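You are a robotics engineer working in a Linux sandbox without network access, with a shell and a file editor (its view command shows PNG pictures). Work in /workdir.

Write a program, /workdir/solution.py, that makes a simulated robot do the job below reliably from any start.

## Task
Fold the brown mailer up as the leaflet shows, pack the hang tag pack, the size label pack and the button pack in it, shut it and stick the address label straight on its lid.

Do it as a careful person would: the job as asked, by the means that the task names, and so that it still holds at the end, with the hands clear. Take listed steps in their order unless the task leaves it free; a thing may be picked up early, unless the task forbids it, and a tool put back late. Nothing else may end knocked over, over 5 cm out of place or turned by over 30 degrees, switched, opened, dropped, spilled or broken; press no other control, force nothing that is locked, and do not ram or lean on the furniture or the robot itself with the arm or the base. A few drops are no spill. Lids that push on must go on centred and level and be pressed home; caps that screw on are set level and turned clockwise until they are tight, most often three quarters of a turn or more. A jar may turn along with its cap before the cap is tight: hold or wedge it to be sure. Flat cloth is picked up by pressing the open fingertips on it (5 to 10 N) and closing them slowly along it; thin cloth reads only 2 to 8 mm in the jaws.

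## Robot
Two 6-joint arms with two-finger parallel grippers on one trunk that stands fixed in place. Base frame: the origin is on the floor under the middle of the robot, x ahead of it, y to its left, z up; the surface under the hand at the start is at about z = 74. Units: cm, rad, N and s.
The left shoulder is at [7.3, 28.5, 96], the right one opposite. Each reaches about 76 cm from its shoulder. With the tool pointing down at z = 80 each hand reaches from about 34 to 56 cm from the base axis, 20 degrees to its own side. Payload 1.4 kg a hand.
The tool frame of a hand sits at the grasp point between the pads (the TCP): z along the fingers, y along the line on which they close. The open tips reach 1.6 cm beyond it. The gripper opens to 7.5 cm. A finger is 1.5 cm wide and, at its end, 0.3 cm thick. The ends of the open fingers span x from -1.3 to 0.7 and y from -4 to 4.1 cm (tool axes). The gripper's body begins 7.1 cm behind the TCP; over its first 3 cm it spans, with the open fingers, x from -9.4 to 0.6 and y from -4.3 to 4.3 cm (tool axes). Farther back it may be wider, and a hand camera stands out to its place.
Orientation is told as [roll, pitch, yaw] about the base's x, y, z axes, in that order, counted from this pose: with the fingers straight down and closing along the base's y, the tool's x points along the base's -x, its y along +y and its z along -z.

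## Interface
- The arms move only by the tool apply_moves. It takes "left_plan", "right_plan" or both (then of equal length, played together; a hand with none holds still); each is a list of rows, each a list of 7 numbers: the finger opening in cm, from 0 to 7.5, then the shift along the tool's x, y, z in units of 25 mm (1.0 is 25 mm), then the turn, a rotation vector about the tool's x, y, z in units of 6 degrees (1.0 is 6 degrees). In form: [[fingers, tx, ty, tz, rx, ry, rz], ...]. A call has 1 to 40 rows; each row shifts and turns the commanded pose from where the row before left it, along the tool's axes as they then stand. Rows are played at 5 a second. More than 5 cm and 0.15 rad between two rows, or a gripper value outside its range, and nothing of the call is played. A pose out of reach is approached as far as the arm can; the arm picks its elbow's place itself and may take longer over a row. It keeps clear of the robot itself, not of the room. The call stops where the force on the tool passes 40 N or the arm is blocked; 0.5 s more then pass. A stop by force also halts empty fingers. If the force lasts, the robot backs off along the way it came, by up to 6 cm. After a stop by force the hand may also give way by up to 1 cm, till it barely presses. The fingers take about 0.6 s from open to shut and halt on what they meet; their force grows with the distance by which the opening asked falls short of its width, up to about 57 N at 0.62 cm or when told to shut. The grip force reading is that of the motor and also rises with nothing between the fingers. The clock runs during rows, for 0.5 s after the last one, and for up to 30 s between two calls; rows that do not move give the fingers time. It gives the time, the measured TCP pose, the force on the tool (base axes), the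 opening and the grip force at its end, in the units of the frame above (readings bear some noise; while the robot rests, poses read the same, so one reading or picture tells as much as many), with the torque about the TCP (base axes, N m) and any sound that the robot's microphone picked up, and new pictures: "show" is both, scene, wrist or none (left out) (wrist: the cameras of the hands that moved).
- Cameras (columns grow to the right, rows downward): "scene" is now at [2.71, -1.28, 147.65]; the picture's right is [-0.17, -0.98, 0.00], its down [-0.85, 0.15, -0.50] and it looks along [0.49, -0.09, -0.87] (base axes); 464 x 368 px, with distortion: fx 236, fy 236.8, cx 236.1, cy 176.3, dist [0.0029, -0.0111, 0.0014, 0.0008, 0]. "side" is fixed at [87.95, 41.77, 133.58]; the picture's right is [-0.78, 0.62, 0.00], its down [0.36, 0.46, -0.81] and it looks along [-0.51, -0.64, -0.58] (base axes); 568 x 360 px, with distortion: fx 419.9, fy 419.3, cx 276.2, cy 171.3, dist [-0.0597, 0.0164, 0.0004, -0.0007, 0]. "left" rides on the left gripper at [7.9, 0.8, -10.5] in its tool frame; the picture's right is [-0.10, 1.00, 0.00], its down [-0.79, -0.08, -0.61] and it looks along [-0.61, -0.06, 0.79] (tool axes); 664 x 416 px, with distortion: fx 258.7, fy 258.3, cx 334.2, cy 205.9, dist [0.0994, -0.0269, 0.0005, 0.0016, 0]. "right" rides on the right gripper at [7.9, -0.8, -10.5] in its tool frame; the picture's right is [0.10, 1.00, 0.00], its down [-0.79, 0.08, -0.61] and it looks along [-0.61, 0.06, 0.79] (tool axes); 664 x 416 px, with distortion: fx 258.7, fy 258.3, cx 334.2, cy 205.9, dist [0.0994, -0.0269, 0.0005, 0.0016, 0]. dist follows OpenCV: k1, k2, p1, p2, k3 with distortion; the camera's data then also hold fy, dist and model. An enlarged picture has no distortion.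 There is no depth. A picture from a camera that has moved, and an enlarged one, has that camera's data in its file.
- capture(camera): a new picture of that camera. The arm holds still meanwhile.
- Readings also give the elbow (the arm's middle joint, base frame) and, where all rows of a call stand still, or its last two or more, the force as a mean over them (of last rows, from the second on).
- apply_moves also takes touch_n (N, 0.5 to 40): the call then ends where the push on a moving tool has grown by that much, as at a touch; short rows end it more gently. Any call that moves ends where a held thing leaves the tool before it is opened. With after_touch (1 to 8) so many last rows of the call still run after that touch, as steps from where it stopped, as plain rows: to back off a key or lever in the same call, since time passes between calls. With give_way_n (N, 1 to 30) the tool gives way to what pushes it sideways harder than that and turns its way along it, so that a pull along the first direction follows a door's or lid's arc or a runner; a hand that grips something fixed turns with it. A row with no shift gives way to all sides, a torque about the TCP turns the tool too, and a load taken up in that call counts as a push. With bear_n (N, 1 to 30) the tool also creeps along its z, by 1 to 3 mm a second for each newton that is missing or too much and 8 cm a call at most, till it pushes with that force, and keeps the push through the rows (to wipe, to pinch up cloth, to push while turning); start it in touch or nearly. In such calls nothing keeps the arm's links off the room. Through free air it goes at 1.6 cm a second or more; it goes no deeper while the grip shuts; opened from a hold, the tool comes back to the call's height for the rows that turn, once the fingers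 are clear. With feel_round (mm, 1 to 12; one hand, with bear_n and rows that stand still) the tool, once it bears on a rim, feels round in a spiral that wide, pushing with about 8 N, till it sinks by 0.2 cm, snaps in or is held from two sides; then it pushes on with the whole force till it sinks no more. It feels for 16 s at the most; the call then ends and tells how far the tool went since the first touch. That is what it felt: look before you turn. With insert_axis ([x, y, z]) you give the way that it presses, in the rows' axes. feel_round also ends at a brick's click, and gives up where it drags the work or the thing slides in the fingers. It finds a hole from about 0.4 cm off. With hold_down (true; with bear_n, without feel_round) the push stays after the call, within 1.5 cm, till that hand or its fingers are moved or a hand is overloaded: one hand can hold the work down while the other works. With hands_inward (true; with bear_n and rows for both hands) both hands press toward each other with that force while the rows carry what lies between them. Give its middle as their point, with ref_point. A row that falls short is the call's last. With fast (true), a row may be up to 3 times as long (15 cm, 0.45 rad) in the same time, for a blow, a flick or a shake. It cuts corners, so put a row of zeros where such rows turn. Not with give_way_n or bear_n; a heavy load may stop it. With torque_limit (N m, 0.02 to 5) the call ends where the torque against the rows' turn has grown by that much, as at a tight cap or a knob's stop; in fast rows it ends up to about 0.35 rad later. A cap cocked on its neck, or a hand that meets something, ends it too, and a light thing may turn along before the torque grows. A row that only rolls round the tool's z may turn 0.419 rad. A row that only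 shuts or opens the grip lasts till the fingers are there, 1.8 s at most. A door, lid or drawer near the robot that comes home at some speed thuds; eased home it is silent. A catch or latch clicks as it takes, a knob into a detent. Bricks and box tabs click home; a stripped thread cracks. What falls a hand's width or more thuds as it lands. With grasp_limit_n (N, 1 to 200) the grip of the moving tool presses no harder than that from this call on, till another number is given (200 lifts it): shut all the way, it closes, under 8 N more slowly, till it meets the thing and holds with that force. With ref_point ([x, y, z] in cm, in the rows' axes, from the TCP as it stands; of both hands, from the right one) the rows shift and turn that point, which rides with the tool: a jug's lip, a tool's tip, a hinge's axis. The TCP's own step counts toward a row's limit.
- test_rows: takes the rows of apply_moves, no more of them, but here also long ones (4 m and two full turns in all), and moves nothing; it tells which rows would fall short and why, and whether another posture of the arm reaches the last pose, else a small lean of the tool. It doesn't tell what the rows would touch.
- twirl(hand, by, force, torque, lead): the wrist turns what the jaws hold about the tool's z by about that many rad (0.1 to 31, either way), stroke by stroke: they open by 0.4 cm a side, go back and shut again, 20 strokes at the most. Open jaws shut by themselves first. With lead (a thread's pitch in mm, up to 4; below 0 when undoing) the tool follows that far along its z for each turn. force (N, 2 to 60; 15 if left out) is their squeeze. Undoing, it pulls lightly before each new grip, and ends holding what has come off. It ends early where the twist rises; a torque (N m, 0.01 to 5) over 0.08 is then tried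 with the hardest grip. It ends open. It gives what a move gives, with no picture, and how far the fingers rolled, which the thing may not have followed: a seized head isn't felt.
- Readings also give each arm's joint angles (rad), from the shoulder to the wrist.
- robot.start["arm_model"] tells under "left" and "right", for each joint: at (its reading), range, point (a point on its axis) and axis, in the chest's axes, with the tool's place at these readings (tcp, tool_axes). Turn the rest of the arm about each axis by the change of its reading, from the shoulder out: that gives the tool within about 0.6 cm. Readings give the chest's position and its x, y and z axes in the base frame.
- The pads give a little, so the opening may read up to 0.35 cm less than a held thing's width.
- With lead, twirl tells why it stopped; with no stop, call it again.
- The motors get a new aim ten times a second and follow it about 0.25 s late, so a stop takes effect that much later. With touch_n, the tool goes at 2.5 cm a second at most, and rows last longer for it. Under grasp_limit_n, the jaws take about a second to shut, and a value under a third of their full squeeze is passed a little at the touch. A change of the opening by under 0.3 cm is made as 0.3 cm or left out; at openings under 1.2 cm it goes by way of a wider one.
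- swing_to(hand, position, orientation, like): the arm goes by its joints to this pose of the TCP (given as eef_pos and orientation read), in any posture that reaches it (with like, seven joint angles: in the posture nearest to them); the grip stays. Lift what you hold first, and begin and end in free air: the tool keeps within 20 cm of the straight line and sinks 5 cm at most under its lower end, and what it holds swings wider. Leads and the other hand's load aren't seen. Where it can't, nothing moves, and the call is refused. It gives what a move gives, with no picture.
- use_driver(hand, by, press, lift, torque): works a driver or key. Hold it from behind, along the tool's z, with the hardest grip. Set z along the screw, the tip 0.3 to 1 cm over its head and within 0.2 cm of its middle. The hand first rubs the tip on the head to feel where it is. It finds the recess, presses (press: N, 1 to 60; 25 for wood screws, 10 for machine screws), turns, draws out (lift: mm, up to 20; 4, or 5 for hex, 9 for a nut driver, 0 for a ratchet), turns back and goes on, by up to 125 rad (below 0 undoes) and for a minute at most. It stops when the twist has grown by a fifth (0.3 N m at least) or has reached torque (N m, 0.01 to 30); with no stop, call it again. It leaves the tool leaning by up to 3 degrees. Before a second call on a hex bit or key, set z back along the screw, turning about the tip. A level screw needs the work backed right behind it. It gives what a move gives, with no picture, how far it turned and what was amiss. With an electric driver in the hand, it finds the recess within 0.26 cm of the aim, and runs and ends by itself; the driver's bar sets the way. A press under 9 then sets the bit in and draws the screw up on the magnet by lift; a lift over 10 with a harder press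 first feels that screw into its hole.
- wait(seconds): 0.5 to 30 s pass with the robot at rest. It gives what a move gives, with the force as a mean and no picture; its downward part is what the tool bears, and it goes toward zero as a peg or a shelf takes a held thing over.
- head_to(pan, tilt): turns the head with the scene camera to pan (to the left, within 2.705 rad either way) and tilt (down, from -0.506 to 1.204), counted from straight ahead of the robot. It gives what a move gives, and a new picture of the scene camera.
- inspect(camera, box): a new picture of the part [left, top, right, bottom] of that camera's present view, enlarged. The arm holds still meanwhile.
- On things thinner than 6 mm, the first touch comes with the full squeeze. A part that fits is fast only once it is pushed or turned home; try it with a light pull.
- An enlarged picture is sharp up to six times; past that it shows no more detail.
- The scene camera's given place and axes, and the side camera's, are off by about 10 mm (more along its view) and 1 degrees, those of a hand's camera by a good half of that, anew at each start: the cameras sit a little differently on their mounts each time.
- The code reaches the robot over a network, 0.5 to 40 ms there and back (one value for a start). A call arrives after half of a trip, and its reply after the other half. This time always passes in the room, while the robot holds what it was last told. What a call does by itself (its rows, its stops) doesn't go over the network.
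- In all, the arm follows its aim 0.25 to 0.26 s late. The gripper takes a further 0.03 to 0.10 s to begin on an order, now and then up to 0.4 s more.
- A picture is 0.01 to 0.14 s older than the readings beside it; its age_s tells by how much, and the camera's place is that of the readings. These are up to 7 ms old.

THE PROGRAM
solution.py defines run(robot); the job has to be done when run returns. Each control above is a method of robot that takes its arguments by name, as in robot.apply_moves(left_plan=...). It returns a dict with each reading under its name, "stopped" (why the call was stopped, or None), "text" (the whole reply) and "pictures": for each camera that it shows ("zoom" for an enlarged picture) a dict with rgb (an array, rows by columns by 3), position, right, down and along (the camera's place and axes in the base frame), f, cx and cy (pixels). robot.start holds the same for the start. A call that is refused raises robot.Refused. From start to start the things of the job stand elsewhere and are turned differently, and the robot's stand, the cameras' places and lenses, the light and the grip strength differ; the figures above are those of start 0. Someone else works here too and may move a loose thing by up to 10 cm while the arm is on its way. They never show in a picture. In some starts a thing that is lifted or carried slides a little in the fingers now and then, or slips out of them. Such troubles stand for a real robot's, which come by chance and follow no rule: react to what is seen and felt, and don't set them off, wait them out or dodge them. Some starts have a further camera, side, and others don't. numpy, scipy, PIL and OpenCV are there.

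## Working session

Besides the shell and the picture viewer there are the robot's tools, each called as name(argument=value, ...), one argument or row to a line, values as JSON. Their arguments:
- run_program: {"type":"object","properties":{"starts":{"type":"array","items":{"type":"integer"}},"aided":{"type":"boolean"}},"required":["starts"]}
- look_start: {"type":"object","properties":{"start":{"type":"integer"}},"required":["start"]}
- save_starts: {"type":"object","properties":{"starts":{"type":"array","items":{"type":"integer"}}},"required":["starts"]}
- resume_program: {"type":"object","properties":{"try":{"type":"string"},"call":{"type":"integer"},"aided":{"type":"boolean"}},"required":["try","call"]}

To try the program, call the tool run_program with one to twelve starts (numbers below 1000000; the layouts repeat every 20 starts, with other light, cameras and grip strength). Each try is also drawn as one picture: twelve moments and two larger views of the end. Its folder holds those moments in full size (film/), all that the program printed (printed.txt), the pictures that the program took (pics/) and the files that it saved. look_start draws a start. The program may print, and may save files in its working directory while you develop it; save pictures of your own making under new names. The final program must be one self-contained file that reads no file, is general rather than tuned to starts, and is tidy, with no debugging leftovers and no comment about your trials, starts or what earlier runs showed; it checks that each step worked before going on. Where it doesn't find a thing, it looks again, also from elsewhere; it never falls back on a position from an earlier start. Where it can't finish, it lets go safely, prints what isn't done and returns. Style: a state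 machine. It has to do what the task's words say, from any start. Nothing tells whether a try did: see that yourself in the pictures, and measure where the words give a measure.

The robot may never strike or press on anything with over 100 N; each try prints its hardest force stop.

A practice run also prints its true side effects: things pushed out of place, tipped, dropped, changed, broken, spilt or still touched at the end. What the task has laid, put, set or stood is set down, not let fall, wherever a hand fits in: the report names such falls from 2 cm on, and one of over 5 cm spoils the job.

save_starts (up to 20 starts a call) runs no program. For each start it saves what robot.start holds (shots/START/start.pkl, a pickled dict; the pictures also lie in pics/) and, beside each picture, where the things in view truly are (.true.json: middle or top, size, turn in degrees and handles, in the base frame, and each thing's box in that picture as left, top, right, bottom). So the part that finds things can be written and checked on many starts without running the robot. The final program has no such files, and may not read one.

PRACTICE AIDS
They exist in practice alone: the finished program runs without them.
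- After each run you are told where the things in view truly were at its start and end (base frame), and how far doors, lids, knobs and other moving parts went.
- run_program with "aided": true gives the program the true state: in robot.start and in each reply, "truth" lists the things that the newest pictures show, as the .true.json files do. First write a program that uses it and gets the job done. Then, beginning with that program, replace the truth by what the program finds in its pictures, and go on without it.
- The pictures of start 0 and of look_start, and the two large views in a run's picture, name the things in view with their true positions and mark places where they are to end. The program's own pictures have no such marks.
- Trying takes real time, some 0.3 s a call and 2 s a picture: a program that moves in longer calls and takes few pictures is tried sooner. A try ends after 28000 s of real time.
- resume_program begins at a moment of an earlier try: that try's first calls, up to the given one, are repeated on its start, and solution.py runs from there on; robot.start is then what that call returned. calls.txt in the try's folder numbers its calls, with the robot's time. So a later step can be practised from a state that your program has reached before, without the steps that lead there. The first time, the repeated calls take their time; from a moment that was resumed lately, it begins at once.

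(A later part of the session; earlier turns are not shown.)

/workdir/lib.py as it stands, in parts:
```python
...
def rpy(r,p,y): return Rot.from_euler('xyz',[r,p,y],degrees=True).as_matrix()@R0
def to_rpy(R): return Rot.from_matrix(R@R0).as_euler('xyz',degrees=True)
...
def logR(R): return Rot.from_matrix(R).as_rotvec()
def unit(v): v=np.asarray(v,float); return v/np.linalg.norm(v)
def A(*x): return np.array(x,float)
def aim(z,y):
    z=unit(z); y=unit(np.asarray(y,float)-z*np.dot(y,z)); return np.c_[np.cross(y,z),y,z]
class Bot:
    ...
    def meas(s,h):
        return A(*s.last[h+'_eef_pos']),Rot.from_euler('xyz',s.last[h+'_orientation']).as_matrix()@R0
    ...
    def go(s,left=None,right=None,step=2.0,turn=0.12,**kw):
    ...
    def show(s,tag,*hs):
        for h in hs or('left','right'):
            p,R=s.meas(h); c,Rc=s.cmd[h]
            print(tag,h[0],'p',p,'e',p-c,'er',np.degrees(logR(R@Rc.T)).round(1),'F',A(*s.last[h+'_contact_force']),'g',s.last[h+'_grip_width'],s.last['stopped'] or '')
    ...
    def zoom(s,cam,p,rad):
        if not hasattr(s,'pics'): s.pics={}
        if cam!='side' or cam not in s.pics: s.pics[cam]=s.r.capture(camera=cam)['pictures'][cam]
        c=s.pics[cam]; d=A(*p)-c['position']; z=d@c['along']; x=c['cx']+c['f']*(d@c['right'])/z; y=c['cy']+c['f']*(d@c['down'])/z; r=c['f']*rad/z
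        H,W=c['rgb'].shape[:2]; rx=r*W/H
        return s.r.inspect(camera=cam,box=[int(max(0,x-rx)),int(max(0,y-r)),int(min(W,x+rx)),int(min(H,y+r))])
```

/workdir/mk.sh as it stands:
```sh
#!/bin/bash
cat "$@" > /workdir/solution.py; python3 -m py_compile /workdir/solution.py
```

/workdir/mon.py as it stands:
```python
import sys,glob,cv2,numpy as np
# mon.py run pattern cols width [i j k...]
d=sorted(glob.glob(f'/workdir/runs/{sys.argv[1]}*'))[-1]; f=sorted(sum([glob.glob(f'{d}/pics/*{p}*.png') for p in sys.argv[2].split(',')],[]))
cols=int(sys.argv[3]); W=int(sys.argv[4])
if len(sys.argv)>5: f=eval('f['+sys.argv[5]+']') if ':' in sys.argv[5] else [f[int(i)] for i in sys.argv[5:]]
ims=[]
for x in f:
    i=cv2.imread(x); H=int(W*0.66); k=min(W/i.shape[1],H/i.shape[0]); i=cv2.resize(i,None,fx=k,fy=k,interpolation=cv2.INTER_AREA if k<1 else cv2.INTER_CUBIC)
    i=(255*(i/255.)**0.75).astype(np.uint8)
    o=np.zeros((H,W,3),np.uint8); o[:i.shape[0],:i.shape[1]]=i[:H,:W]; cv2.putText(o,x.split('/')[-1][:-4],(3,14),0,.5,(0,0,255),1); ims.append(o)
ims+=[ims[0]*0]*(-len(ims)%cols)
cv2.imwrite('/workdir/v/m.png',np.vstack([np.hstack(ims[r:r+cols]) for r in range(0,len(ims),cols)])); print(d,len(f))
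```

View /workdir/v/m.png

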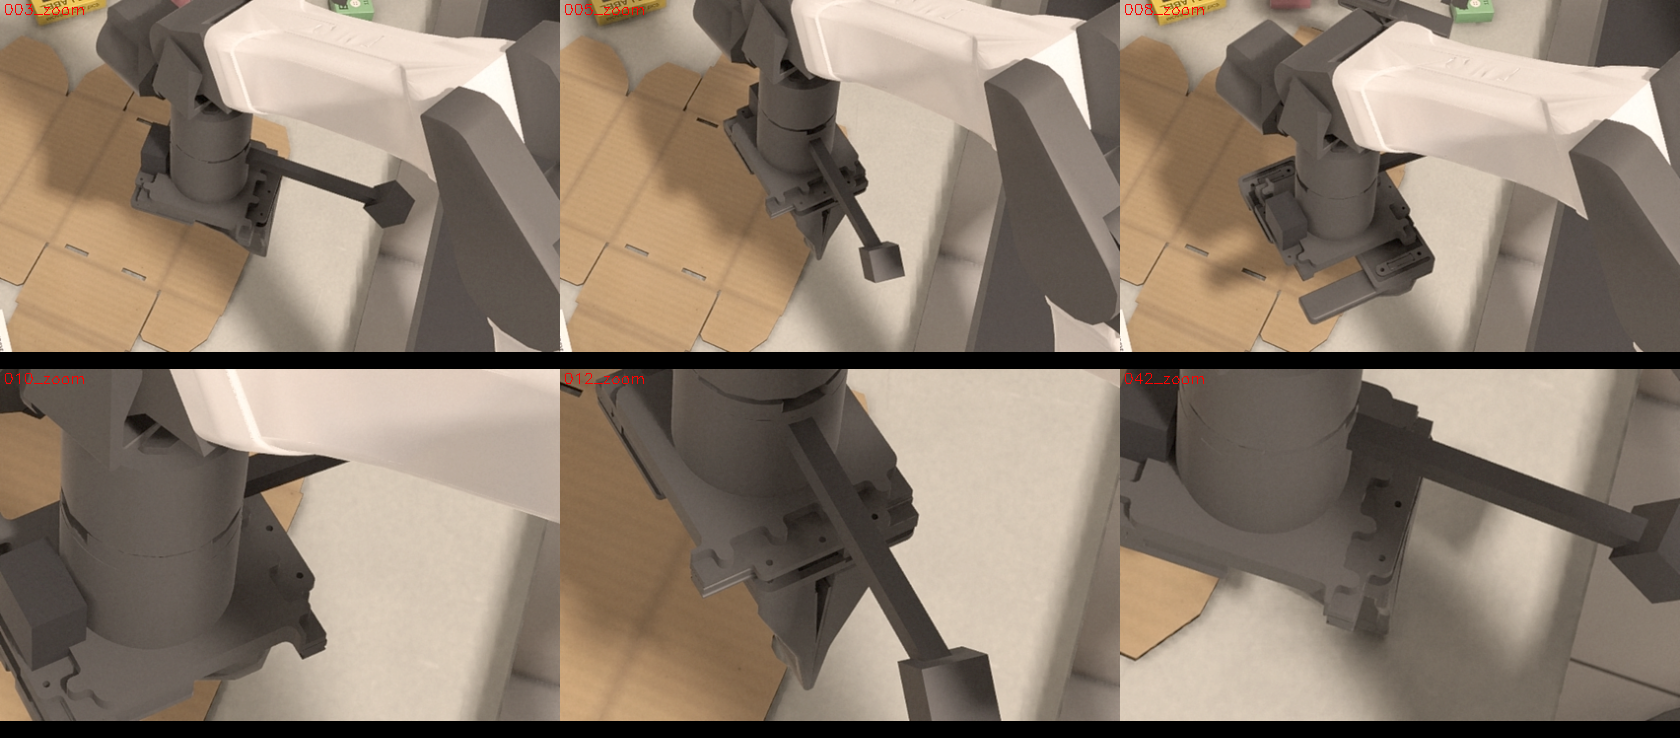

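```bash
cd /workdir
cat > e2.py <<'E'
def run(robot):
    b=Bot(robot)
    b.go(right=((25,-35,100),)); 
    cam=robot.start['pictures']['scene']['position']
    p=A(42,3,100); d=unit(p-cam)
    z=unit(np.cross(d,(1,0,0))); z=z if z[1]<0 else -z
    out=[]
    for g,y in((0,np.cross(z,d)),(5,np.cross(z,d)),(0,d),(5,d)):
        for sg in(1,-1):
            R=aim(z,sg*y)
            if R[2,0]>0.3 or (abs(R[2,0])<0.3 and R[0,0]<0): break
        try:
            b.last=robot.swing_to(hand='left',position=list(p),orientation=list(np.radians(to_rpy(R))))
        except robot.Refused as e:
            print(e); R=R@np.diag([-1,-1,1]); b.last=robot.swing_to(hand='left',position=list(p),orientation=list(np.radians(to_rpy(R))))
        b.cmd['left']=(p,R); b.go(left=[(None,None,g)]*4); b.show('x','left')
        z1=b.zoom('scene',p-z*7,14)['pictures']['zoom']
        z2=b.zoom('scene',p-z*2.5,5)['pictures']['zoom']
        out.append((b.meas('left'),z1,z2))
    pickle.dump(out,open('sil.pkl','wb'))
E
./mk.sh lib.py e2.py
```

```text
(no output)
```

run_program(
  starts=[16],
  aided=true,
)

```text
start 16: the program ran to its end; ended at 14 s after 29 calls; force stops 0; side effects: none; picture: runs/004_start16/film.png
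truly, at the start (base frame, cm): brown mailer middle [38.9, 0.1, 74.1], turned -74.0 degrees; hang tag pack middle [60.8, -13.8, 74.8], turned -13.0 degrees; brown mailer inside top [39.3, 0.2, 74.3], turned -74.0 degrees; size label pack middle [53.7, -36.6, 74.8], turned -85.0 degrees; button pack middle [36.2, -25.5, 74.8], turned -64.0 degrees; address label middle [54.8, 28.9, 81.5], turned -74.0 degrees; brown mailer right front ear middle [33.7, -12.9, 74.1], turned to -0.0 degrees (shut 90.0, open 0.0); brown mailer right wall top middle [43.3, -14.7, 74.1], turned to 0.0 degrees (shut 90.0, open 0.0); brown mailer right inner wall middle [44.3, -18.0, 74.1], turned to 0.0 degrees (shut 90.0, open 0.0); brown mailer right outer wall middle [42.3, -11.4, 74.1], turned to -0.0 degrees (shut 90.0, open 0.0); yellow t-shirt middle [41.0, 52.3, 76.6], its own corners (two of the hem, then the upper outer ends) [[46.6, 56.8, 76.0], [46.3, 53.6, 74.5], [40.7, 55.1, 74.5], [46.4, 41.9, 74.5]], the middle of its top edge [37.6, 50.7, 74.8], 23% lying open; brown mailer front wall middle [30.5, -2.4, 74.1], turned to 0.0 degrees (shut 90.0, open 0.0); brown mailer right back ear middle [50.4, -8.0, 74.1], turned to 0.0 degrees (shut 90.0, open 0.0); brown mailer back wall middle [47.4, 2.6, 74.1], turned to -0.0 degrees (shut 90.0, open 0.0); shirt tray middle [52.0, 51.5, 76.0], turned -90.0 degrees; brown mailer left inner wall middle [33.6, 18.2, 74.1], turned to 0.0 degrees (shut 90.0, open 0.0)
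truly, at the end (base frame, cm): brown mailer middle [38.9, 0.1, 74.1], turned -74.0 degrees; hang tag pack middle [60.8, -13.8, 74.8], turned -13.0 degrees; brown mailer inside top [39.3, 0.2, 74.3], turned -74.0 degrees; size label pack middle [53.7, -36.6, 74.8], turned -85.0 degrees; button pack middle [36.2, -25.5, 74.8], turned -64.0 degrees; address label middle [54.8, 28.9, 81.5], turned -74.0 degrees; brown mailer back wall middle [47.4, 2.6, 74.1], turned to -0.0 degrees (shut 90.0, open 0.0); brown mailer left back ear middle [44.1, 13.1, 74.1], turned to 0.0 degrees (shut 90.0, open 0.0); brown mailer left outer wall middle [35.5, 11.6, 74.1], turned to -0.0 degrees (shut 90.0, open 0.0); brown mailer front wall middle [30.5, -2.4, 74.1], turned to 0.0 degrees (shut 90.0, open 0.0); brown mailer right back ear middle [50.4, -8.0, 74.1], turned to 0.0 degrees (shut 90.0, open 0.0); brown mailer lid middle [55.7, 5.0, 74.1], turned to -0.0 degrees (shut 90.0, open 0.0); brown mailer right outer wall middle [42.3, -11.4, 74.1], turned to -0.0 degrees (shut 90.0, open 0.0); brown mailer left wall top middle [34.5, 15.0, 74.1], turned to 0.0 degrees (shut 90.0, open 0.0); brown mailer left lid wing middle [52.9, 14.7, 74.1], turned to 0.0 degrees (shut 90.0, open 0.0); brown mailer left front ear middle [27.5, 8.2, 74.1], turned to -0.0 degrees (shut 90.0, open 0.0)
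truly, parts that move: brown mailer right front ear turns from 90 (shut) to 0 (open) degrees: -0 at the start, -0 to -0 on the way, -0 at the end; brown mailer right wall top turns from 90 (shut) to 0 (open) degrees: 0 at the start, 0 to 0 on the way, 0 at the end; brown mailer right inner wall turns from 90 (shut) to 0 (open) degrees: 0 at the start, 0 to 0 on the way, 0 at the end; brown mailer right outer wall turns from 90 (shut) to 0 (open) degrees: -0 at the start, -0 to -0 on the way, -0 at the end; brown mailer front wall turns from 90 (shut) to 0 (open) degrees: 0 at the start, 0 to 0 on the way, 0 at the end; brown mailer right back ear turns from 90 (shut) to 0 (open) degrees: 0 at the start, 0 to 0 on the way, 0 at the end; brown mailer back wall turns from 90 (shut) to 0 (open) degrees: -0 at the start, -0 to -0 on the way, -0 at the end; brown mailer left inner wall turns from 90 (shut) to 0 (open) degrees: 0 at the start, 0 to 0 on the way, 0 at the end
it found no way there; nothing moved
x l p [41.9   3.03 99.76] e [-0.1   0.03 -0.24] er [ 0.3  0.4 -0.1] F [-1.  -0.4  0.8] g 0.0 
it found no way there; nothing moved
x l p [41.95  3.04 99.93] e [-0.05  0.04 -0.07] er [ 0.   0.1 -0. ] F [-0.9  0.   0. ] g 4.97 
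it found no way there; nothing moved
x l p [ 41.97   2.95 100.1 ] e [-0.03 -0.05  0.1 ] er [-0.  -0.1 -0.1] F [-0.6 -0.1  0.7] g 0.0 
it found no way there; nothing moved
x l p [ 41.97   2.95 100.1 ] e [-0.03 -0.05  0.1 ] er [-0.  -0.2 -0.1] F [ 0.4 -0.5  0.7] g 4.97
```

```bash
cd /workdir; cat > sil.py <<'E'
import pickle,cv2,numpy as np,glob
o=pickle.load(open(glob.glob('runs/004*/sil.pkl')[0],'rb')); ims=[]
for k in(1,2):
  row=[]
  for (p,R),*z in o[1:4] if k==1 else o[:3]:
    c=z[k-1]; d=R.T@(p-c['position']); ax=0 if abs(d[1])>abs(d[0]) else 1
    S=22 if k==1 else 60; W,H=600,480; z0,a0=((-23,-11) if k==1 else (-7.5,-4))
    zz,aa=np.meshgrid(z0+np.arange(W)/S,a0+np.arange(H)/S)
    P=p+zz[...,None]*R[:,2]+aa[...,None]*R[:,ax]-c['position']; w=P@c['along']
    im=cv2.remap(c['rgb'][...,::-1].copy(),(c['cx']+c['f']*(P@c['right'])/w).astype('f4'),(c['cy']+c['f']*(P@c['down'])/w).astype('f4'),cv2.INTER_CUBIC)
    im=(255*(im/255.)**.55).astype(np.uint8); st=5 if k==1 else 1
    for t in range(-25,25,st):
        cv2.line(im,(int((t-z0)*S),0),(int((t-z0)*S),H),(0,0,255) if t==0 else (255,200,0),1); cv2.line(im,(0,int((t-a0)*S)),(W,int((t-a0)*S)),(0,0,255) if t==0 else (255,200,0),1)
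    cv2.putText(im,'down=+'+'xy'[ax],(5,20),0,.7,(0,0,255),2); row.append(im)
  ims.append(np.hstack(row))
cv2.imwrite('v/m.png',np.vstack(ims))
E
python3 sil.py
```

```text
(no output)
```

View /workdir/v/m.png

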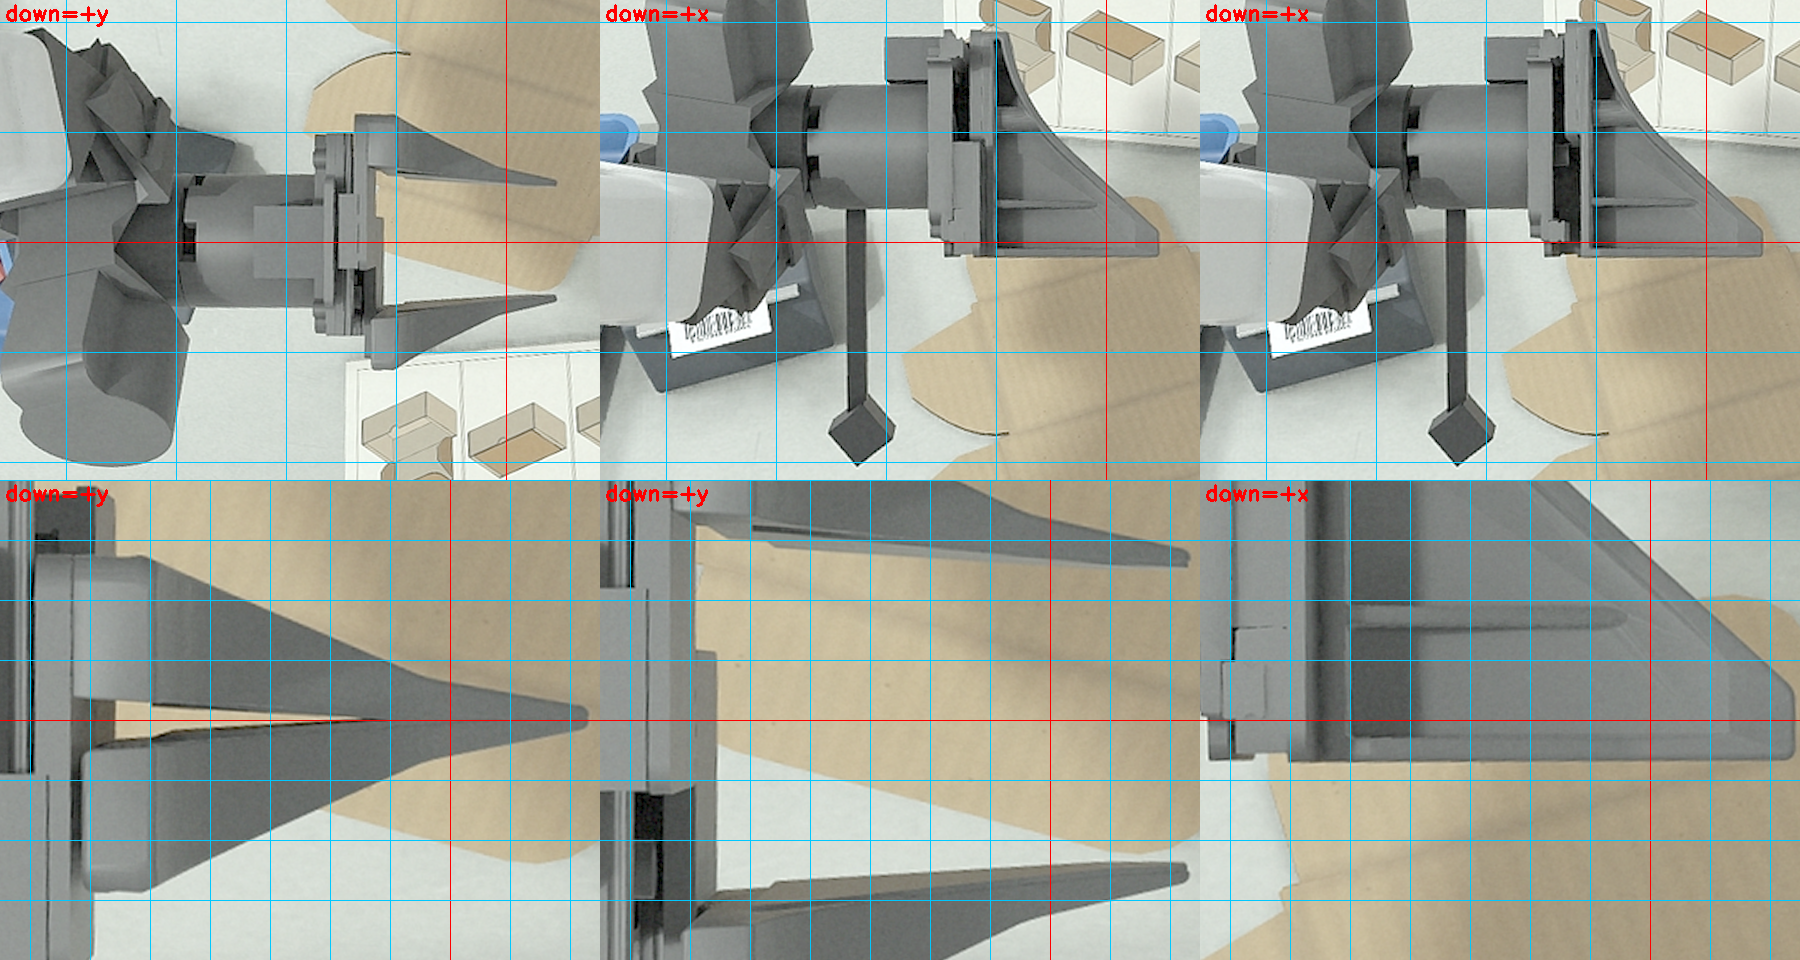

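```bash
cd /workdir
cat >> lib.py <<'E'
UP=A(0,0,1)
SHORT={'front wall':'F','back wall':'B','left front ear':'lfe','right front ear':'rfe','left back ear':'lbe','right back ear':'rbe','left outer wall':'lo','left wall top':'lt','left inner wall':'li','right outer wall':'ro','right wall top':'rt','right inner wall':'ri','lid':'lid','tuck flap':'tk','left lid wing':'lw','right lid wing':'rw'}
class Dev(Bot):
    def look(s,tag='',cams=('scene','side'),quiet=False):
        T={}
        for c in cams:
            r=s.r.capture(camera=c); T.update({t['name'].replace('brown mailer ',''):t for t in r.get('truth',[])})
        s.T=T
        if 'brown mailer' in T:
            t=T['brown mailer']; s.c=A(t['centre'][0],t['centre'][1],74); s.yaw=t['yaw']+90; s.B=Rot.from_euler('z',s.yaw,degrees=True).as_matrix()
        if not quiet: print('>>',tag,(t['centre'],t['yaw']+90,t['tilt']) if 'brown mailer' in T else '?',' '.join(f"{v}={T[k]['now']:.0f}" for k,v in SHORT.items() if k in T and abs(T[k]['now'])>0.6),'| ?',*[v for k,v in SHORT.items() if k not in T])
    def P(s,tip,R,g=None):
        Rw=s.B@R
        return s.c+s.B@A(*tip)-Rw[:,2]*1.6,Rw,g
    def st(s,tag,*hs):
        for h in hs or('left','right'):
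            p,R=s.meas(h); c,Rc=s.cmd[h]
            print(tag,h[0],'tip',s.B.T@(p+1.6*R[:,2]-s.c),'e',s.B.T@(p-c),'er %.0f'%np.degrees(np.linalg.norm(logR(R@Rc.T))),'F',(s.B.T@A(*s.last[h+'_contact_force'])).round(0),'g',s.last[h+'_grip_width'],(s.last['stopped'] or '')[:60],s.last.get('sound',''))
E
cat > e3.py <<'E'
def run(robot):
    b=Dev(robot); b.look('start')
    RL=rpy(-20,0,-45); RR=rpy(25,0,0)
    b.go(left=b.P((0,4,6),RL,0),right=b.P((0,-24,6),RR,0))
    b.go(left=b.P((0,4,-1),RL,0),right=b.P((0,-24,-.4),RR,0),step=1); b.st('down')
    for v in(-22.5,-22,-21.5,-21):
        b.go(right=b.P((0,v,-.4),RR,0)); b.st('in','right')
    b.zoom('right',b.P((0,-22,-1.6),RR)[0],4)
    b.go(right=b.P((0,-21,1.),RR,0),step=.3); b.st('up','right'); b.look()
    b.zoom('right',b.P((0,-22,-1.6),RR)[0],4)
    b.go(right=b.P((0,-19,2),RR,0),step=.3); b.st('up','right'); b.look()
    for a in(30,60,90,120):
        t=np.radians(a); b.go(right=b.P((0,-8.83-5*np.cos(t)-.5*np.sin(t),5*np.sin(t)-.5*np.cos(t)),rpy(40,0,0),0),step=1); b.st(a,'right'); b.look()
        b.go(right=b.P((0,-15,2),rpy(40,0,0),0),step=1); b.look('rel')
E
./mk.sh lib.py e3.py
```

```text
(no output)
```

run_program(
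  starts=[15],
  aided=true,
)

```text
start 15: the program ran to its end; ended at 24 s after 42 calls; force stops 0; side effects: parcel is still touched; picture: runs/005_start15/film.png
truly, at the start (base frame, cm): brown mailer middle [31.3, -1.1, 74.1], turned -94.0 degrees; hang tag pack middle [40.5, -29.0, 74.8], turned -95.0 degrees; brown mailer inside top [31.7, -1.2, 74.3], turned -94.0 degrees; size label pack middle [49.7, -23.5, 74.8], turned 9.0 degrees; button pack middle [56.5, -35.0, 74.8], turned 73.0 degrees; address label middle [52.9, 27.6, 81.5], turned -66.0 degrees; brown mailer front wall middle [22.6, -0.5, 74.1], turned to 0.0 degrees (shut 90.0, open 0.0); brown mailer right inner wall middle [29.9, -20.0, 74.1], turned to 0.0 degrees (shut 90.0, open 0.0); brown mailer left front ear middle [23.5, 10.5, 74.1], turned to -0.0 degrees (shut 90.0, open 0.0); brown mailer left outer wall middle [32.2, 10.8, 74.1], turned to -0.0 degrees (shut 90.0, open 0.0); brown mailer right wall top middle [30.2, -16.6, 74.1], turned to 0.0 degrees (shut 90.0, open 0.0); brown mailer left wall top middle [32.5, 14.3, 74.1], turned to 0.0 degrees (shut 90.0, open 0.0); brown mailer right outer wall middle [30.4, -13.1, 74.1], turned to -0.0 degrees (shut 90.0, open 0.0); brown mailer left inner wall middle [32.7, 17.7, 74.1], turned to 0.0 degrees (shut 90.0, open 0.0); brown mailer back wall middle [40.1, -1.8, 74.1], turned to -0.0 degrees (shut 90.0, open 0.0); brown mailer left back ear middle [40.8, 9.2, 74.1], turned to 0.0 degrees (shut 90.0, open 0.0)
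truly, at the end (base frame, cm): brown mailer middle [31.3, -1.1, 74.1], turned -94.0 degrees; hang tag pack middle [40.5, -29.0, 74.8], turned -95.0 degrees; brown mailer inside top [31.7, -1.1, 74.3], turned -94.0 degrees; size label pack middle [49.7, -23.5, 74.8], turned 9.0 degrees; button pack middle [56.5, -35.0, 74.8], turned 73.0 degrees; address label middle [52.9, 27.6, 81.5], turned -66.0 degrees; brown mailer right wall top middle [30.2, -16.6, 74.2], turned to -0.0 degrees (shut 90.0, open 0.0); brown mailer right inner wall middle [29.9, -20.0, 74.2], turned to 0.0 degrees (shut 90.0, open 0.0); brown mailer right outer wall middle [30.4, -13.1, 74.2], turned to 0.0 degrees (shut 90.0, open 0.0); brown mailer left outer wall middle [32.2, 10.9, 74.1], turned to 0.0 degrees (shut 90.0, open 0.0); brown mailer back wall middle [40.1, -1.8, 74.1], turned to 0.0 degrees (shut 90.0, open 0.0); brown mailer front wall middle [22.6, -0.5, 74.1], turned to 0.0 degrees (shut 90.0, open 0.0); brown mailer right back ear middle [39.2, -12.7, 74.2], turned to 0.0 degrees (shut 90.0, open 0.0); brown mailer right front ear middle [21.9, -11.4, 74.2], turned to 0.0 degrees (shut 90.0, open 0.0); brown mailer left back ear middle [40.8, 9.2, 74.2], turned to 0.0 degrees (shut 90.0, open 0.0); brown mailer left front ear middle [23.5, 10.5, 74.2], turned to 0.0 degrees (shut 90.0, open 0.0)
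truly, parts that move: brown mailer front wall turns from 90 (shut) to 0 (open) degrees: 0 at the start, 0 to 0 on the way, 0 at the end; brown mailer right inner wall turns from 90 (shut) to 0 (open) degrees: 0 at the start, 0 to 0 on the way, 0 at the end; brown mailer left front ear turns from 90 (shut) to 0 (open) degrees: -0 at the start, -0 to -0 on the way, 0 at the end; brown mailer left outer wall turns from 90 (shut) to 0 (open) degrees: -0 at the start, -0 to -0 on the way, 0 at the end; brown mailer right wall top turns from 90 (shut) to 0 (open) degrees: 0 at the start, 0 to 0 on the way, -0 at the end; brown mailer left wall top turns from 90 (shut) to 0 (open) degrees: 0 at the start, 0 to 0 on the way, -0 at the end; brown mailer right outer wall turns from 90 (shut) to 0 (open) degrees: -0 at the start, -0 to -0 on the way, 0 at the end; brown mailer left inner wall turns from 90 (shut) to 0 (open) degrees: 0 at the start, 0 to 0 on the way, -0 at the end
>> start ([31.3, -1.1, 74.1], -4.0, 0)  | ? rfe rbe lid tk lw rw
down l tip [0.06 3.8  0.44] e [ 0.05 -0.19  1.44] er 1 F [-0.  1.  6.] g 0.0  
down r tip [  0.08 -23.98   0.06] e [0.08 0.02 0.46] er 0 F [-0. -2.  7.] g 0.0  
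in r tip [  0.05 -23.76   0.07] e [ 0.05 -1.2   0.49] er 2 F [-0. -8. 11.] g 0.0  
in r tip [  0.04 -23.7    0.05] e [ 0.04 -1.62  0.49] er 3 F [  0. -11.  13.] g 0.0  
in r tip [  0.05 -23.67   0.06] e [ 0.05 -2.06  0.51] er 4 F [ -1. -11.  14.] g 0.0  
in r tip [  0.05 -23.61   0.03] e [ 0.05 -2.47  0.49] er 5 F [ -0. -13.  17.] g 0.0  
up r tip [  0.04 -21.22   0.75] e [ 0.05 -0.2  -0.24] er 1 F [-0.  0. -0.] g 0.0  
>>  ([31.3, -1.1, 74.1], -4.0, 0)  | ? rfe li lid tk lw rw
up r tip [ -0.1  -19.23   1.72] e [-0.09 -0.22 -0.27] er 1 F [ 0. -1. -0.] g 0.0  
>>  ([31.3, -1.1, 74.1], -4.0, 0)  | ? rfe li lid tk lw rw
30 r tip [  0.09 -13.58   2.13] e [ 0.09 -0.16  0.07] er 0 F [ 1. -0. -1.] g 0.0  
>>  ([31.3, -1.1, 74.1], -4.0, 0)  | ? lt li lid tk lw rw
>> rel ([31.3, -1.1, 74.1], -4.0, 0)  | ? lt li lid tk lw rw
60 r tip [ -0.25 -11.84   3.95] e [-0.23 -0.08 -0.13] er 1 F [ 0. -0. -1.] g 0.0  
>>  ([31.3, -1.1, 74.1], -4.0, 0)  | ? lt li lid tk lw rw
>> rel ([31.3, -1.1, 74.1], -4.0, 0)  | ? lt li lid tk lw rw
90 r tip [-0.1  -9.36  4.91] e [-0.09 -0.03 -0.09] er 1 F [-1.  0. -1.] g 0.0  
>>  ([31.3, -1.1, 74.1], -4.0, 0)  | ? lt li lid tk lw rw
>> rel ([31.3, -1.1, 74.1], -4.0, 0)  | ? lt li lid tk lw rw
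120 r tip [-0.15 -6.76  4.53] e [-0.14  0.   -0.05] er 1 F [ 1.  0. -1.] g 0.0  
>>  ([31.3, -1.1, 74.1], -4.0, 0)  | ? li ri lid tk lw rw
>> rel ([31.3, -1.1, 74.1], -4.0, 0)  | ? lt li lid tk lw rw
```

```bash
cd /workdir; cat runs/005*/printed.txt;  python3 mon.py 005 zoom,side 4 450
```

```text
>> start ([31.3, -1.1, 74.1], -4.0, 0)  | ? rfe rbe lid tk lw rw
down l tip [0.06 3.8  0.44] e [ 0.05 -0.19  1.44] er 1 F [-0.  1.  6.] g 0.0  
down r tip [  0.08 -23.98   0.06] e [0.08 0.02 0.46] er 0 F [-0. -2.  7.] g 0.0  
in r tip [  0.05 -23.76   0.07] e [ 0.05 -1.2   0.49] er 2 F [-0. -8. 11.] g 0.0  
in r tip [  0.04 -23.7    0.05] e [ 0.04 -1.62  0.49] er 3 F [  0. -11.  13.] g 0.0  
in r tip [  0.05 -23.67   0.06] e [ 0.05 -2.06  0.51] er 4 F [ -1. -11.  14.] g 0.0  
in r tip [  0.05 -23.61   0.03] e [ 0.05 -2.47  0.49] er 5 F [ -0. -13.  17.] g 0.0  
up r tip [  0.04 -21.22   0.75] e [ 0.05 -0.2  -0.24] er 1 F [-0.  0. -0.] g 0.0  
>>  ([31.3, -1.1, 74.1], -4.0, 0)  | ? rfe li lid tk lw rw
up r tip [ -0.1  -19.23   1.72] e [-0.09 -0.22 -0.27] er 1 F [ 0. -1. -0.] g 0.0  
>>  ([31.3, -1.1, 74.1], -4.0, 0)  | ? rfe li lid tk lw rw
30 r tip [  0.09 -13.58   2.13] e [ 0.09 -0.16  0.07] er 0 F [ 1. -0. -1.] g 0.0  
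>>  ([31.3, -1.1, 74.1], -4.0, 0)  | ? lt li lid tk lw rw
>> rel ([31.3, -1.1, 74.1], -4.0, 0)  | ? lt li lid tk lw rw
60 r tip [ -0.25 -11.84   3.95] e [-0.23 -0.08 -0.13] er 1 F [ 0. -0. -1.] g 0.0  
>>  ([31.3, -1.1, 74.1], -4.0, 0)  | ? lt li lid tk lw rw
>> rel ([31.3, -1.1, 74.1], -4.0, 0)  | ? lt li lid tk lw rw
90 r tip [-0.1  -9.36  4.91] e [-0.09 -0.03 -0.09] er 1 F [-1.  0. -1.] g 0.0  
>>  ([31.3, -1.1, 74.1], -4.0, 0)  | ? lt li lid tk lw rw
>> rel ([31.3, -1.1, 74.1], -4.0, 0)  | ? lt li lid tk lw rw
120 r tip [-0.15 -6.76  4.53] e [-0.14  0.   -0.05] er 1 F [ 1.  0. -1.] g 0.0  
>>  ([31.3, -1.1, 74.1], -4.0, 0)  | ? li ri lid tk lw rw
>> rel ([31.3, -1.1, 74.1], -4.0, 0)  | ? lt li lid tk lw rw
/workdir/runs/005_start15 14
```

View /workdir/v/m.png

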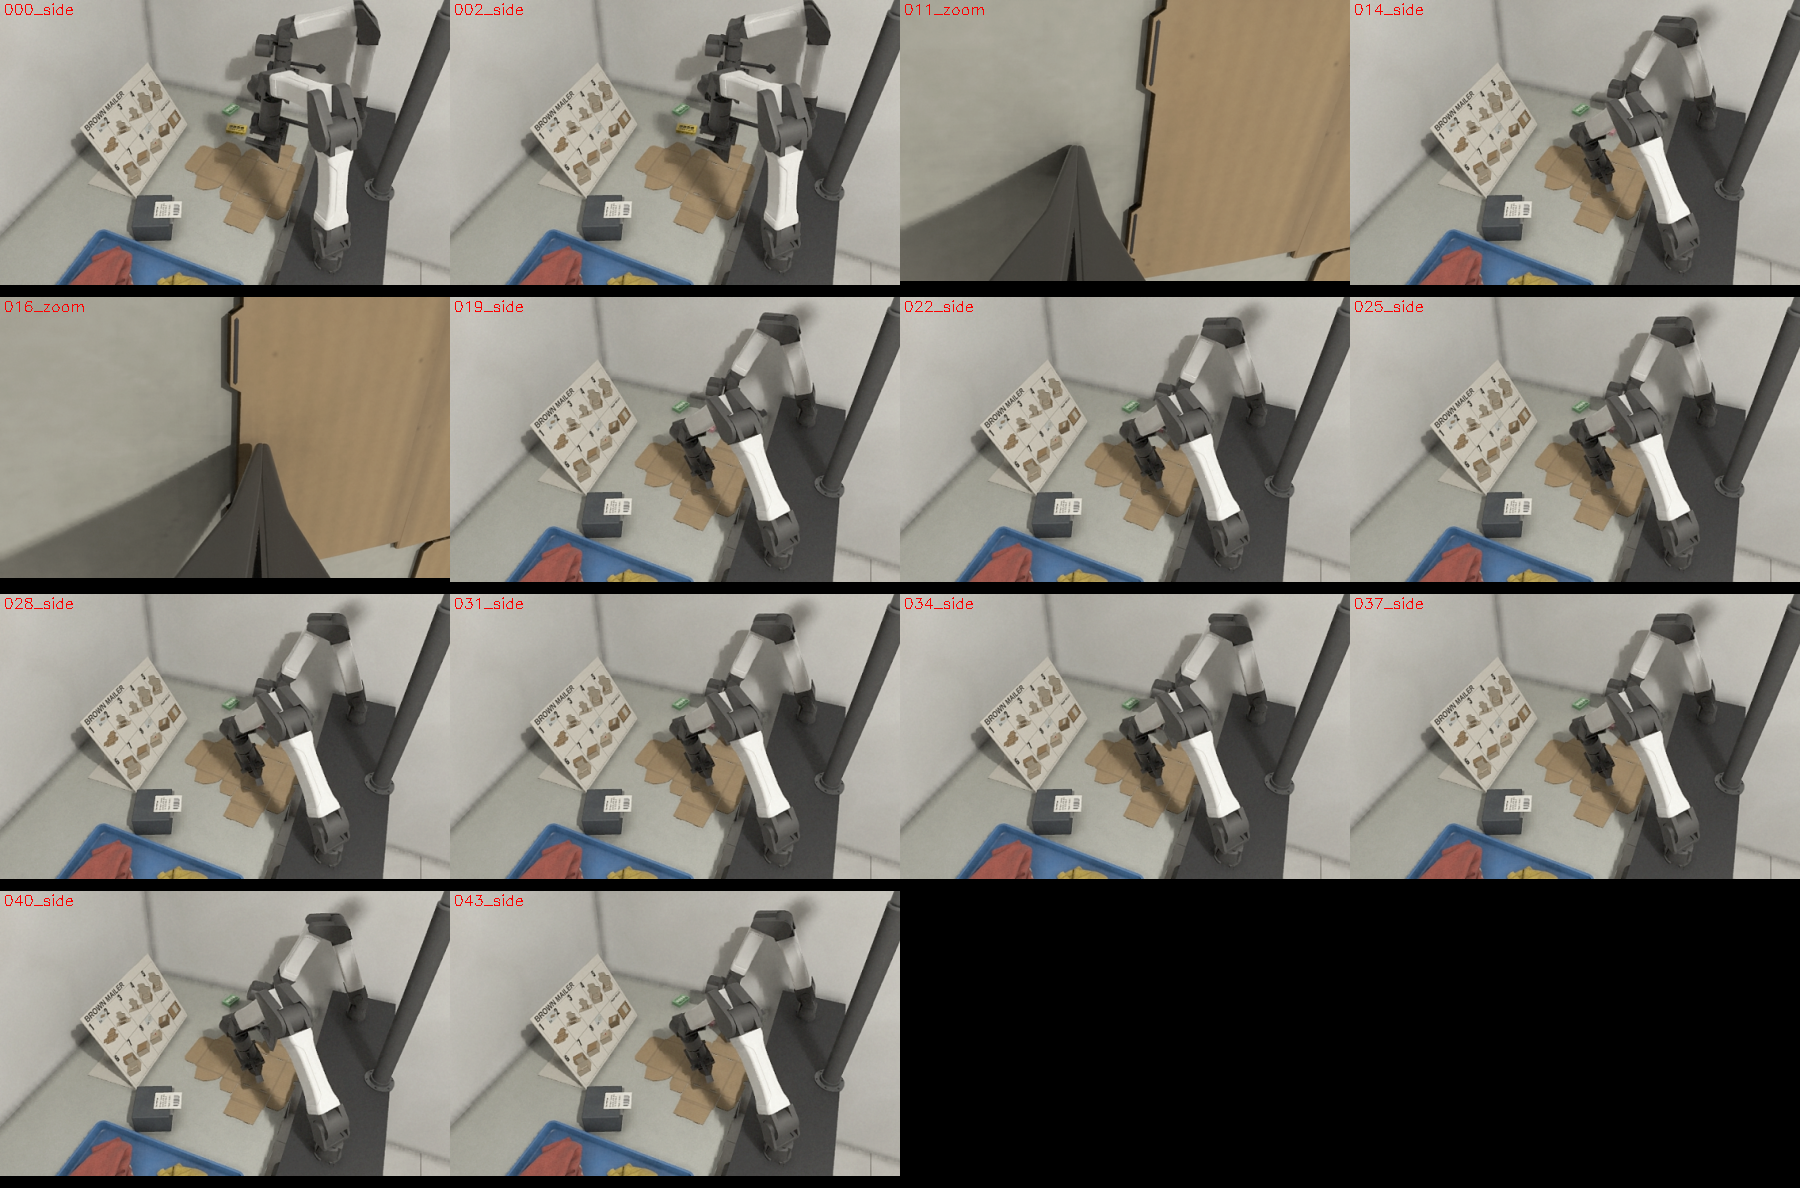

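```bash
cd /workdir
cat > e3.py <<'E'
def run(robot):
    b=Dev(robot); b.look('start',quiet=True)
    RL=rpy(-20,0,-45); RR=rpy(25,0,0)
    b.go(left=b.P((0,4,6),RL,0),right=b.P((0,-23,6),RR,0))
    b.go(left=b.P((0,4,-1),RL,0),right=b.P((0,-23,-.2),RR,0),step=1); b.st('down')
    for v in(-22.5,-22,-21.5,-21):
        b.go(right=b.P((0,v,0.1),RR,0)); b.st('in','right')
    b.zoom('right',b.P((0,-22,0),RR)[0],4)
    b.go(right=b.P((0,-21,1.2),RR,0),step=.3); b.st('up','right'); b.look()
    b.zoom('right',b.P((0,-22,1),RR)[0],4)
    b.go(right=b.P((0,-20,3),RR,0),step=.3); b.st('up','right'); b.look()
    b.zoom('right',b.P((0,-20,3),RR)[0],4)
    b.go(right=b.P((0,-18,5),RR,0),step=.3); b.st('up','right'); b.look()
    b.zoom('right',b.P((0,-18,5),RR)[0],4)
E
./mk.sh lib.py e3.py
```

```text
(no output)
```

run_program(
  starts=[15],
  aided=true,
)

```text
start 15: the program ran to its end; ended at 13 s after 25 calls; force stops 0; side effects: parcel is still touched; picture: runs/006_start15/film.png
truly, at the start (base frame, cm): brown mailer middle [31.3, -1.1, 74.1], turned -94.0 degrees; hang tag pack middle [40.5, -29.0, 74.8], turned -95.0 degrees; brown mailer inside top [31.7, -1.2, 74.3], turned -94.0 degrees; size label pack middle [49.7, -23.5, 74.8], turned 9.0 degrees; button pack middle [56.5, -35.0, 74.8], turned 73.0 degrees; address label middle [52.9, 27.6, 81.5], turned -66.0 degrees; brown mailer front wall middle [22.6, -0.5, 74.1], turned to 0.0 degrees (shut 90.0, open 0.0); brown mailer right inner wall middle [29.9, -20.0, 74.1], turned to 0.0 degrees (shut 90.0, open 0.0); brown mailer left front ear middle [23.5, 10.5, 74.1], turned to -0.0 degrees (shut 90.0, open 0.0); brown mailer left outer wall middle [32.2, 10.8, 74.1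], turned to -0.0 degrees (shut 90.0, open 0.0); brown mailer right wall top middle [30.2, -16.6, 74.1], turned to 0.0 degrees (shut 90.0, open 0.0); brown mailer left wall top middle [32.5, 14.3, 74.1], turned to 0.0 degrees (shut 90.0, open 0.0); brown mailer right outer wall middle [30.4, -13.1, 74.1], turned to -0.0 degrees (shut 90.0, open 0.0); brown mailer left inner wall middle [32.7, 17.7, 74.1], turned to 0.0 degrees (shut 90.0, open 0.0); brown mailer back wall middle [40.1, -1.8, 74.1], turned to -0.0 degrees (shut 90.0, open 0.0); brown mailer left back ear middle [40.8, 9.2, 74.1], turned to 0.0 degrees (shut 90.0, open 0.0)
truly, at the end (base frame, cm): brown mailer middle [31.3, -1.1, 74.1], turned -94.0 degrees; hang tag pack middle [40.5, -29.0, 74.8], turned -95.0 degrees; brown mailer inside top [31.7, -1.1, 74.3], turned -94.0 degrees; size label pack middle [49.7, -23.5, 74.8], turned 9.0 degrees; button pack middle [56.5, -35.0, 74.8], turned 73.0 degrees; address label middle [52.9, 27.6, 81.5], turned -66.0 degrees; brown mailer right inner wall middle [29.9, -20.0, 74.2], turned to -0.0 degrees (shut 90.0, open 0.0); brown mailer right wall top middle [30.2, -16.6, 74.2], turned to 0.0 degrees (shut 90.0, open 0.0); brown mailer left outer wall middle [32.2, 10.9, 74.1], turned to 0.0 degrees (shut 90.0, open 0.0); brown mailer right outer wall middle [30.4, -13.1, 74.2], turned to 0.0 degrees (shut 90.0, open 0.0); brown mailer back wall middle [40.1, -1.8, 74.1], turned to 0.0 degrees (shut 90.0, open 0.0); brown mailer front wall middle [22.6, -0.5, 74.2], turned to 0.0 degrees (shut 90.0, open 0.0); brown mailer left back ear middle [40.8, 9.2, 74.1], turned to 0.0 degrees (shut 90.0, open 0.0); brown mailer left front ear middle [23.5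, 10.5, 74.2], turned to 0.0 degrees (shut 90.0, open 0.0); brown mailer left wall top middle [32.5, 14.3, 74.2], turned to -0.0 degrees (shut 90.0, open 0.0); brown mailer right front ear middle [21.9, -11.4, 74.2], turned to -0.0 degrees (shut 90.0, open 0.0)
truly, parts that move: brown mailer front wall turns from 90 (shut) to 0 (open) degrees: 0 at the start, 0 to 0 on the way, 0 at the end; brown mailer right inner wall turns from 90 (shut) to 0 (open) degrees: 0 at the start, 0 to 0 on the way, -0 at the end; brown mailer left front ear turns from 90 (shut) to 0 (open) degrees: -0 at the start, -0 to -0 on the way, 0 at the end; brown mailer left outer wall turns from 90 (shut) to 0 (open) degrees: -0 at the start, -0 to -0 on the way, 0 at the end; brown mailer right wall top turns from 90 (shut) to 0 (open) degrees: 0 at the start, 0 to 0 on the way, 0 at the end; brown mailer left wall top turns from 90 (shut) to 0 (open) degrees: 0 at the start, 0 to 0 on the way, -0 at the end; brown mailer right outer wall turns from 90 (shut) to 0 (open) degrees: -0 at the start, -0 to -0 on the way, 0 at the end; brown mailer left inner wall turns from 90 (shut) to 0 (open) degrees: 0 at the start, 0 to 0 on the way, -0 at the end
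down l tip [0.07 3.79 0.47] e [ 0.06 -0.21  1.47] er 0 F [ 2. -0.  6.] g 0.0  
down r tip [  0.1  -22.97   0.09] e [0.1  0.04 0.29] er 0 F [ 0. -1.  3.] g 0.0  
in r tip [ -0.09 -22.49   0.19] e [-0.09  0.02  0.09] er 1 F [ 1. -0. -2.] g 0.0  
in r tip [ -0.05 -22.37   0.13] e [-0.04 -0.35  0.04] er 1 F [ 0. -3.  3.] g 0.0  
in r tip [ -0.07 -22.31   0.12] e [-0.06 -0.76  0.04] er 2 F [ 0. -5.  4.] g 0.0  
in r tip [ -0.06 -22.27   0.11] e [-0.05 -1.2   0.04] er 3 F [ 0. -7.  7.] g 0.0  
up r tip [ -0.04 -21.11   1.04] e [-0.04 -0.08 -0.15] er 1 F [-0. -2. -1.] g 0.0  
>>  ([31.3, -1.1, 74.1], -4.0, 0)  | ? rfe li lid tk lw rw
up r tip [ -0.1  -20.19   2.83] e [-0.1  -0.18 -0.17] er 0 F [-1. -1. -0.] g 0.0  
>>  ([31.3, -1.1, 74.1], -4.0, 0)  | ? rbe li lid tk lw rw
up r tip [ -0.11 -18.06   4.91] e [-0.1  -0.06 -0.09] er 0 F [ 0. -0. -1.] g 0.0  
>>  ([31.3, -1.1, 74.1], -4.0, 0)  | ? rbe li lid tk lw rw
```

```bash
cd /workdir; python3 mon.py 006 zoom 4 400
```

```text
/workdir/runs/006_start15 4
```

View /workdir/v/m.png

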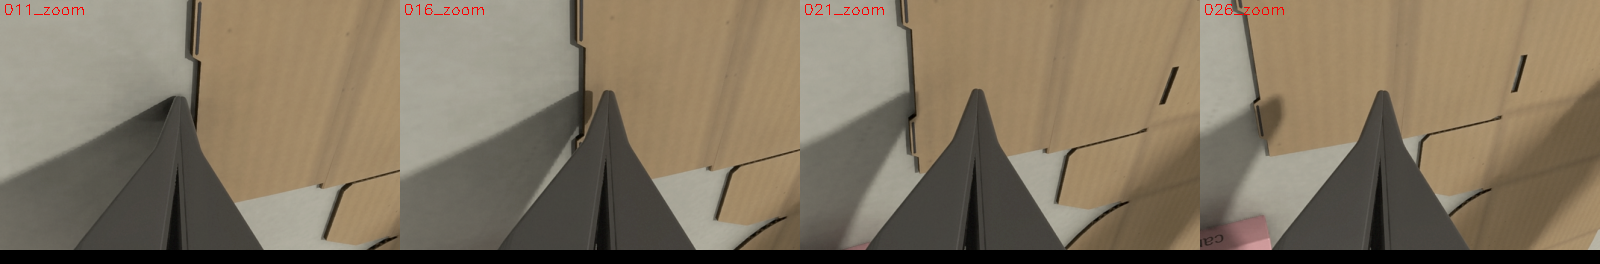

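```bash
cd /workdir
cat > e3.py <<'E'
def run(robot):
    b=Dev(robot); b.look('start',quiet=True)
    RL=rpy(-20,0,-45)
    b.go(left=b.P((0,4,6),RL,0))
    b.go(left=b.P((0,4,-1),RL,0),step=1)
    for RR,g,off,z in((rpy(10,0,0),0,.22,.15),(rpy(0,0,0),0,.22,0.05),(rpy(25,0,0),0,.22,.25),(rpy(0,0,-90),0,.65,0.05),(rpy(10,0,-90),0,.65,0.15)):
        b.go(right=b.P((0,-22.4-off,3),RR,g))
        b.go(right=b.P((0,-22.4-off,z-.2),RR,g),step=1); b.st('down','right')
        b.go(right=b.P((0,-21.2-off,z),RR,g),step=.3); b.st('in','right')
        b.go(right=b.P((0,-21.1-off,1.5),RR,g),step=.3); b.st('up','right')
        b.zoom('right',b.P((0,-22,1),RR)[0],4)
        b.look(cams=['scene'])
        b.go(right=b.P((0,-24,2),RR,g))
E
./mk.sh lib.py e3.py
```

```text
(no output)
```

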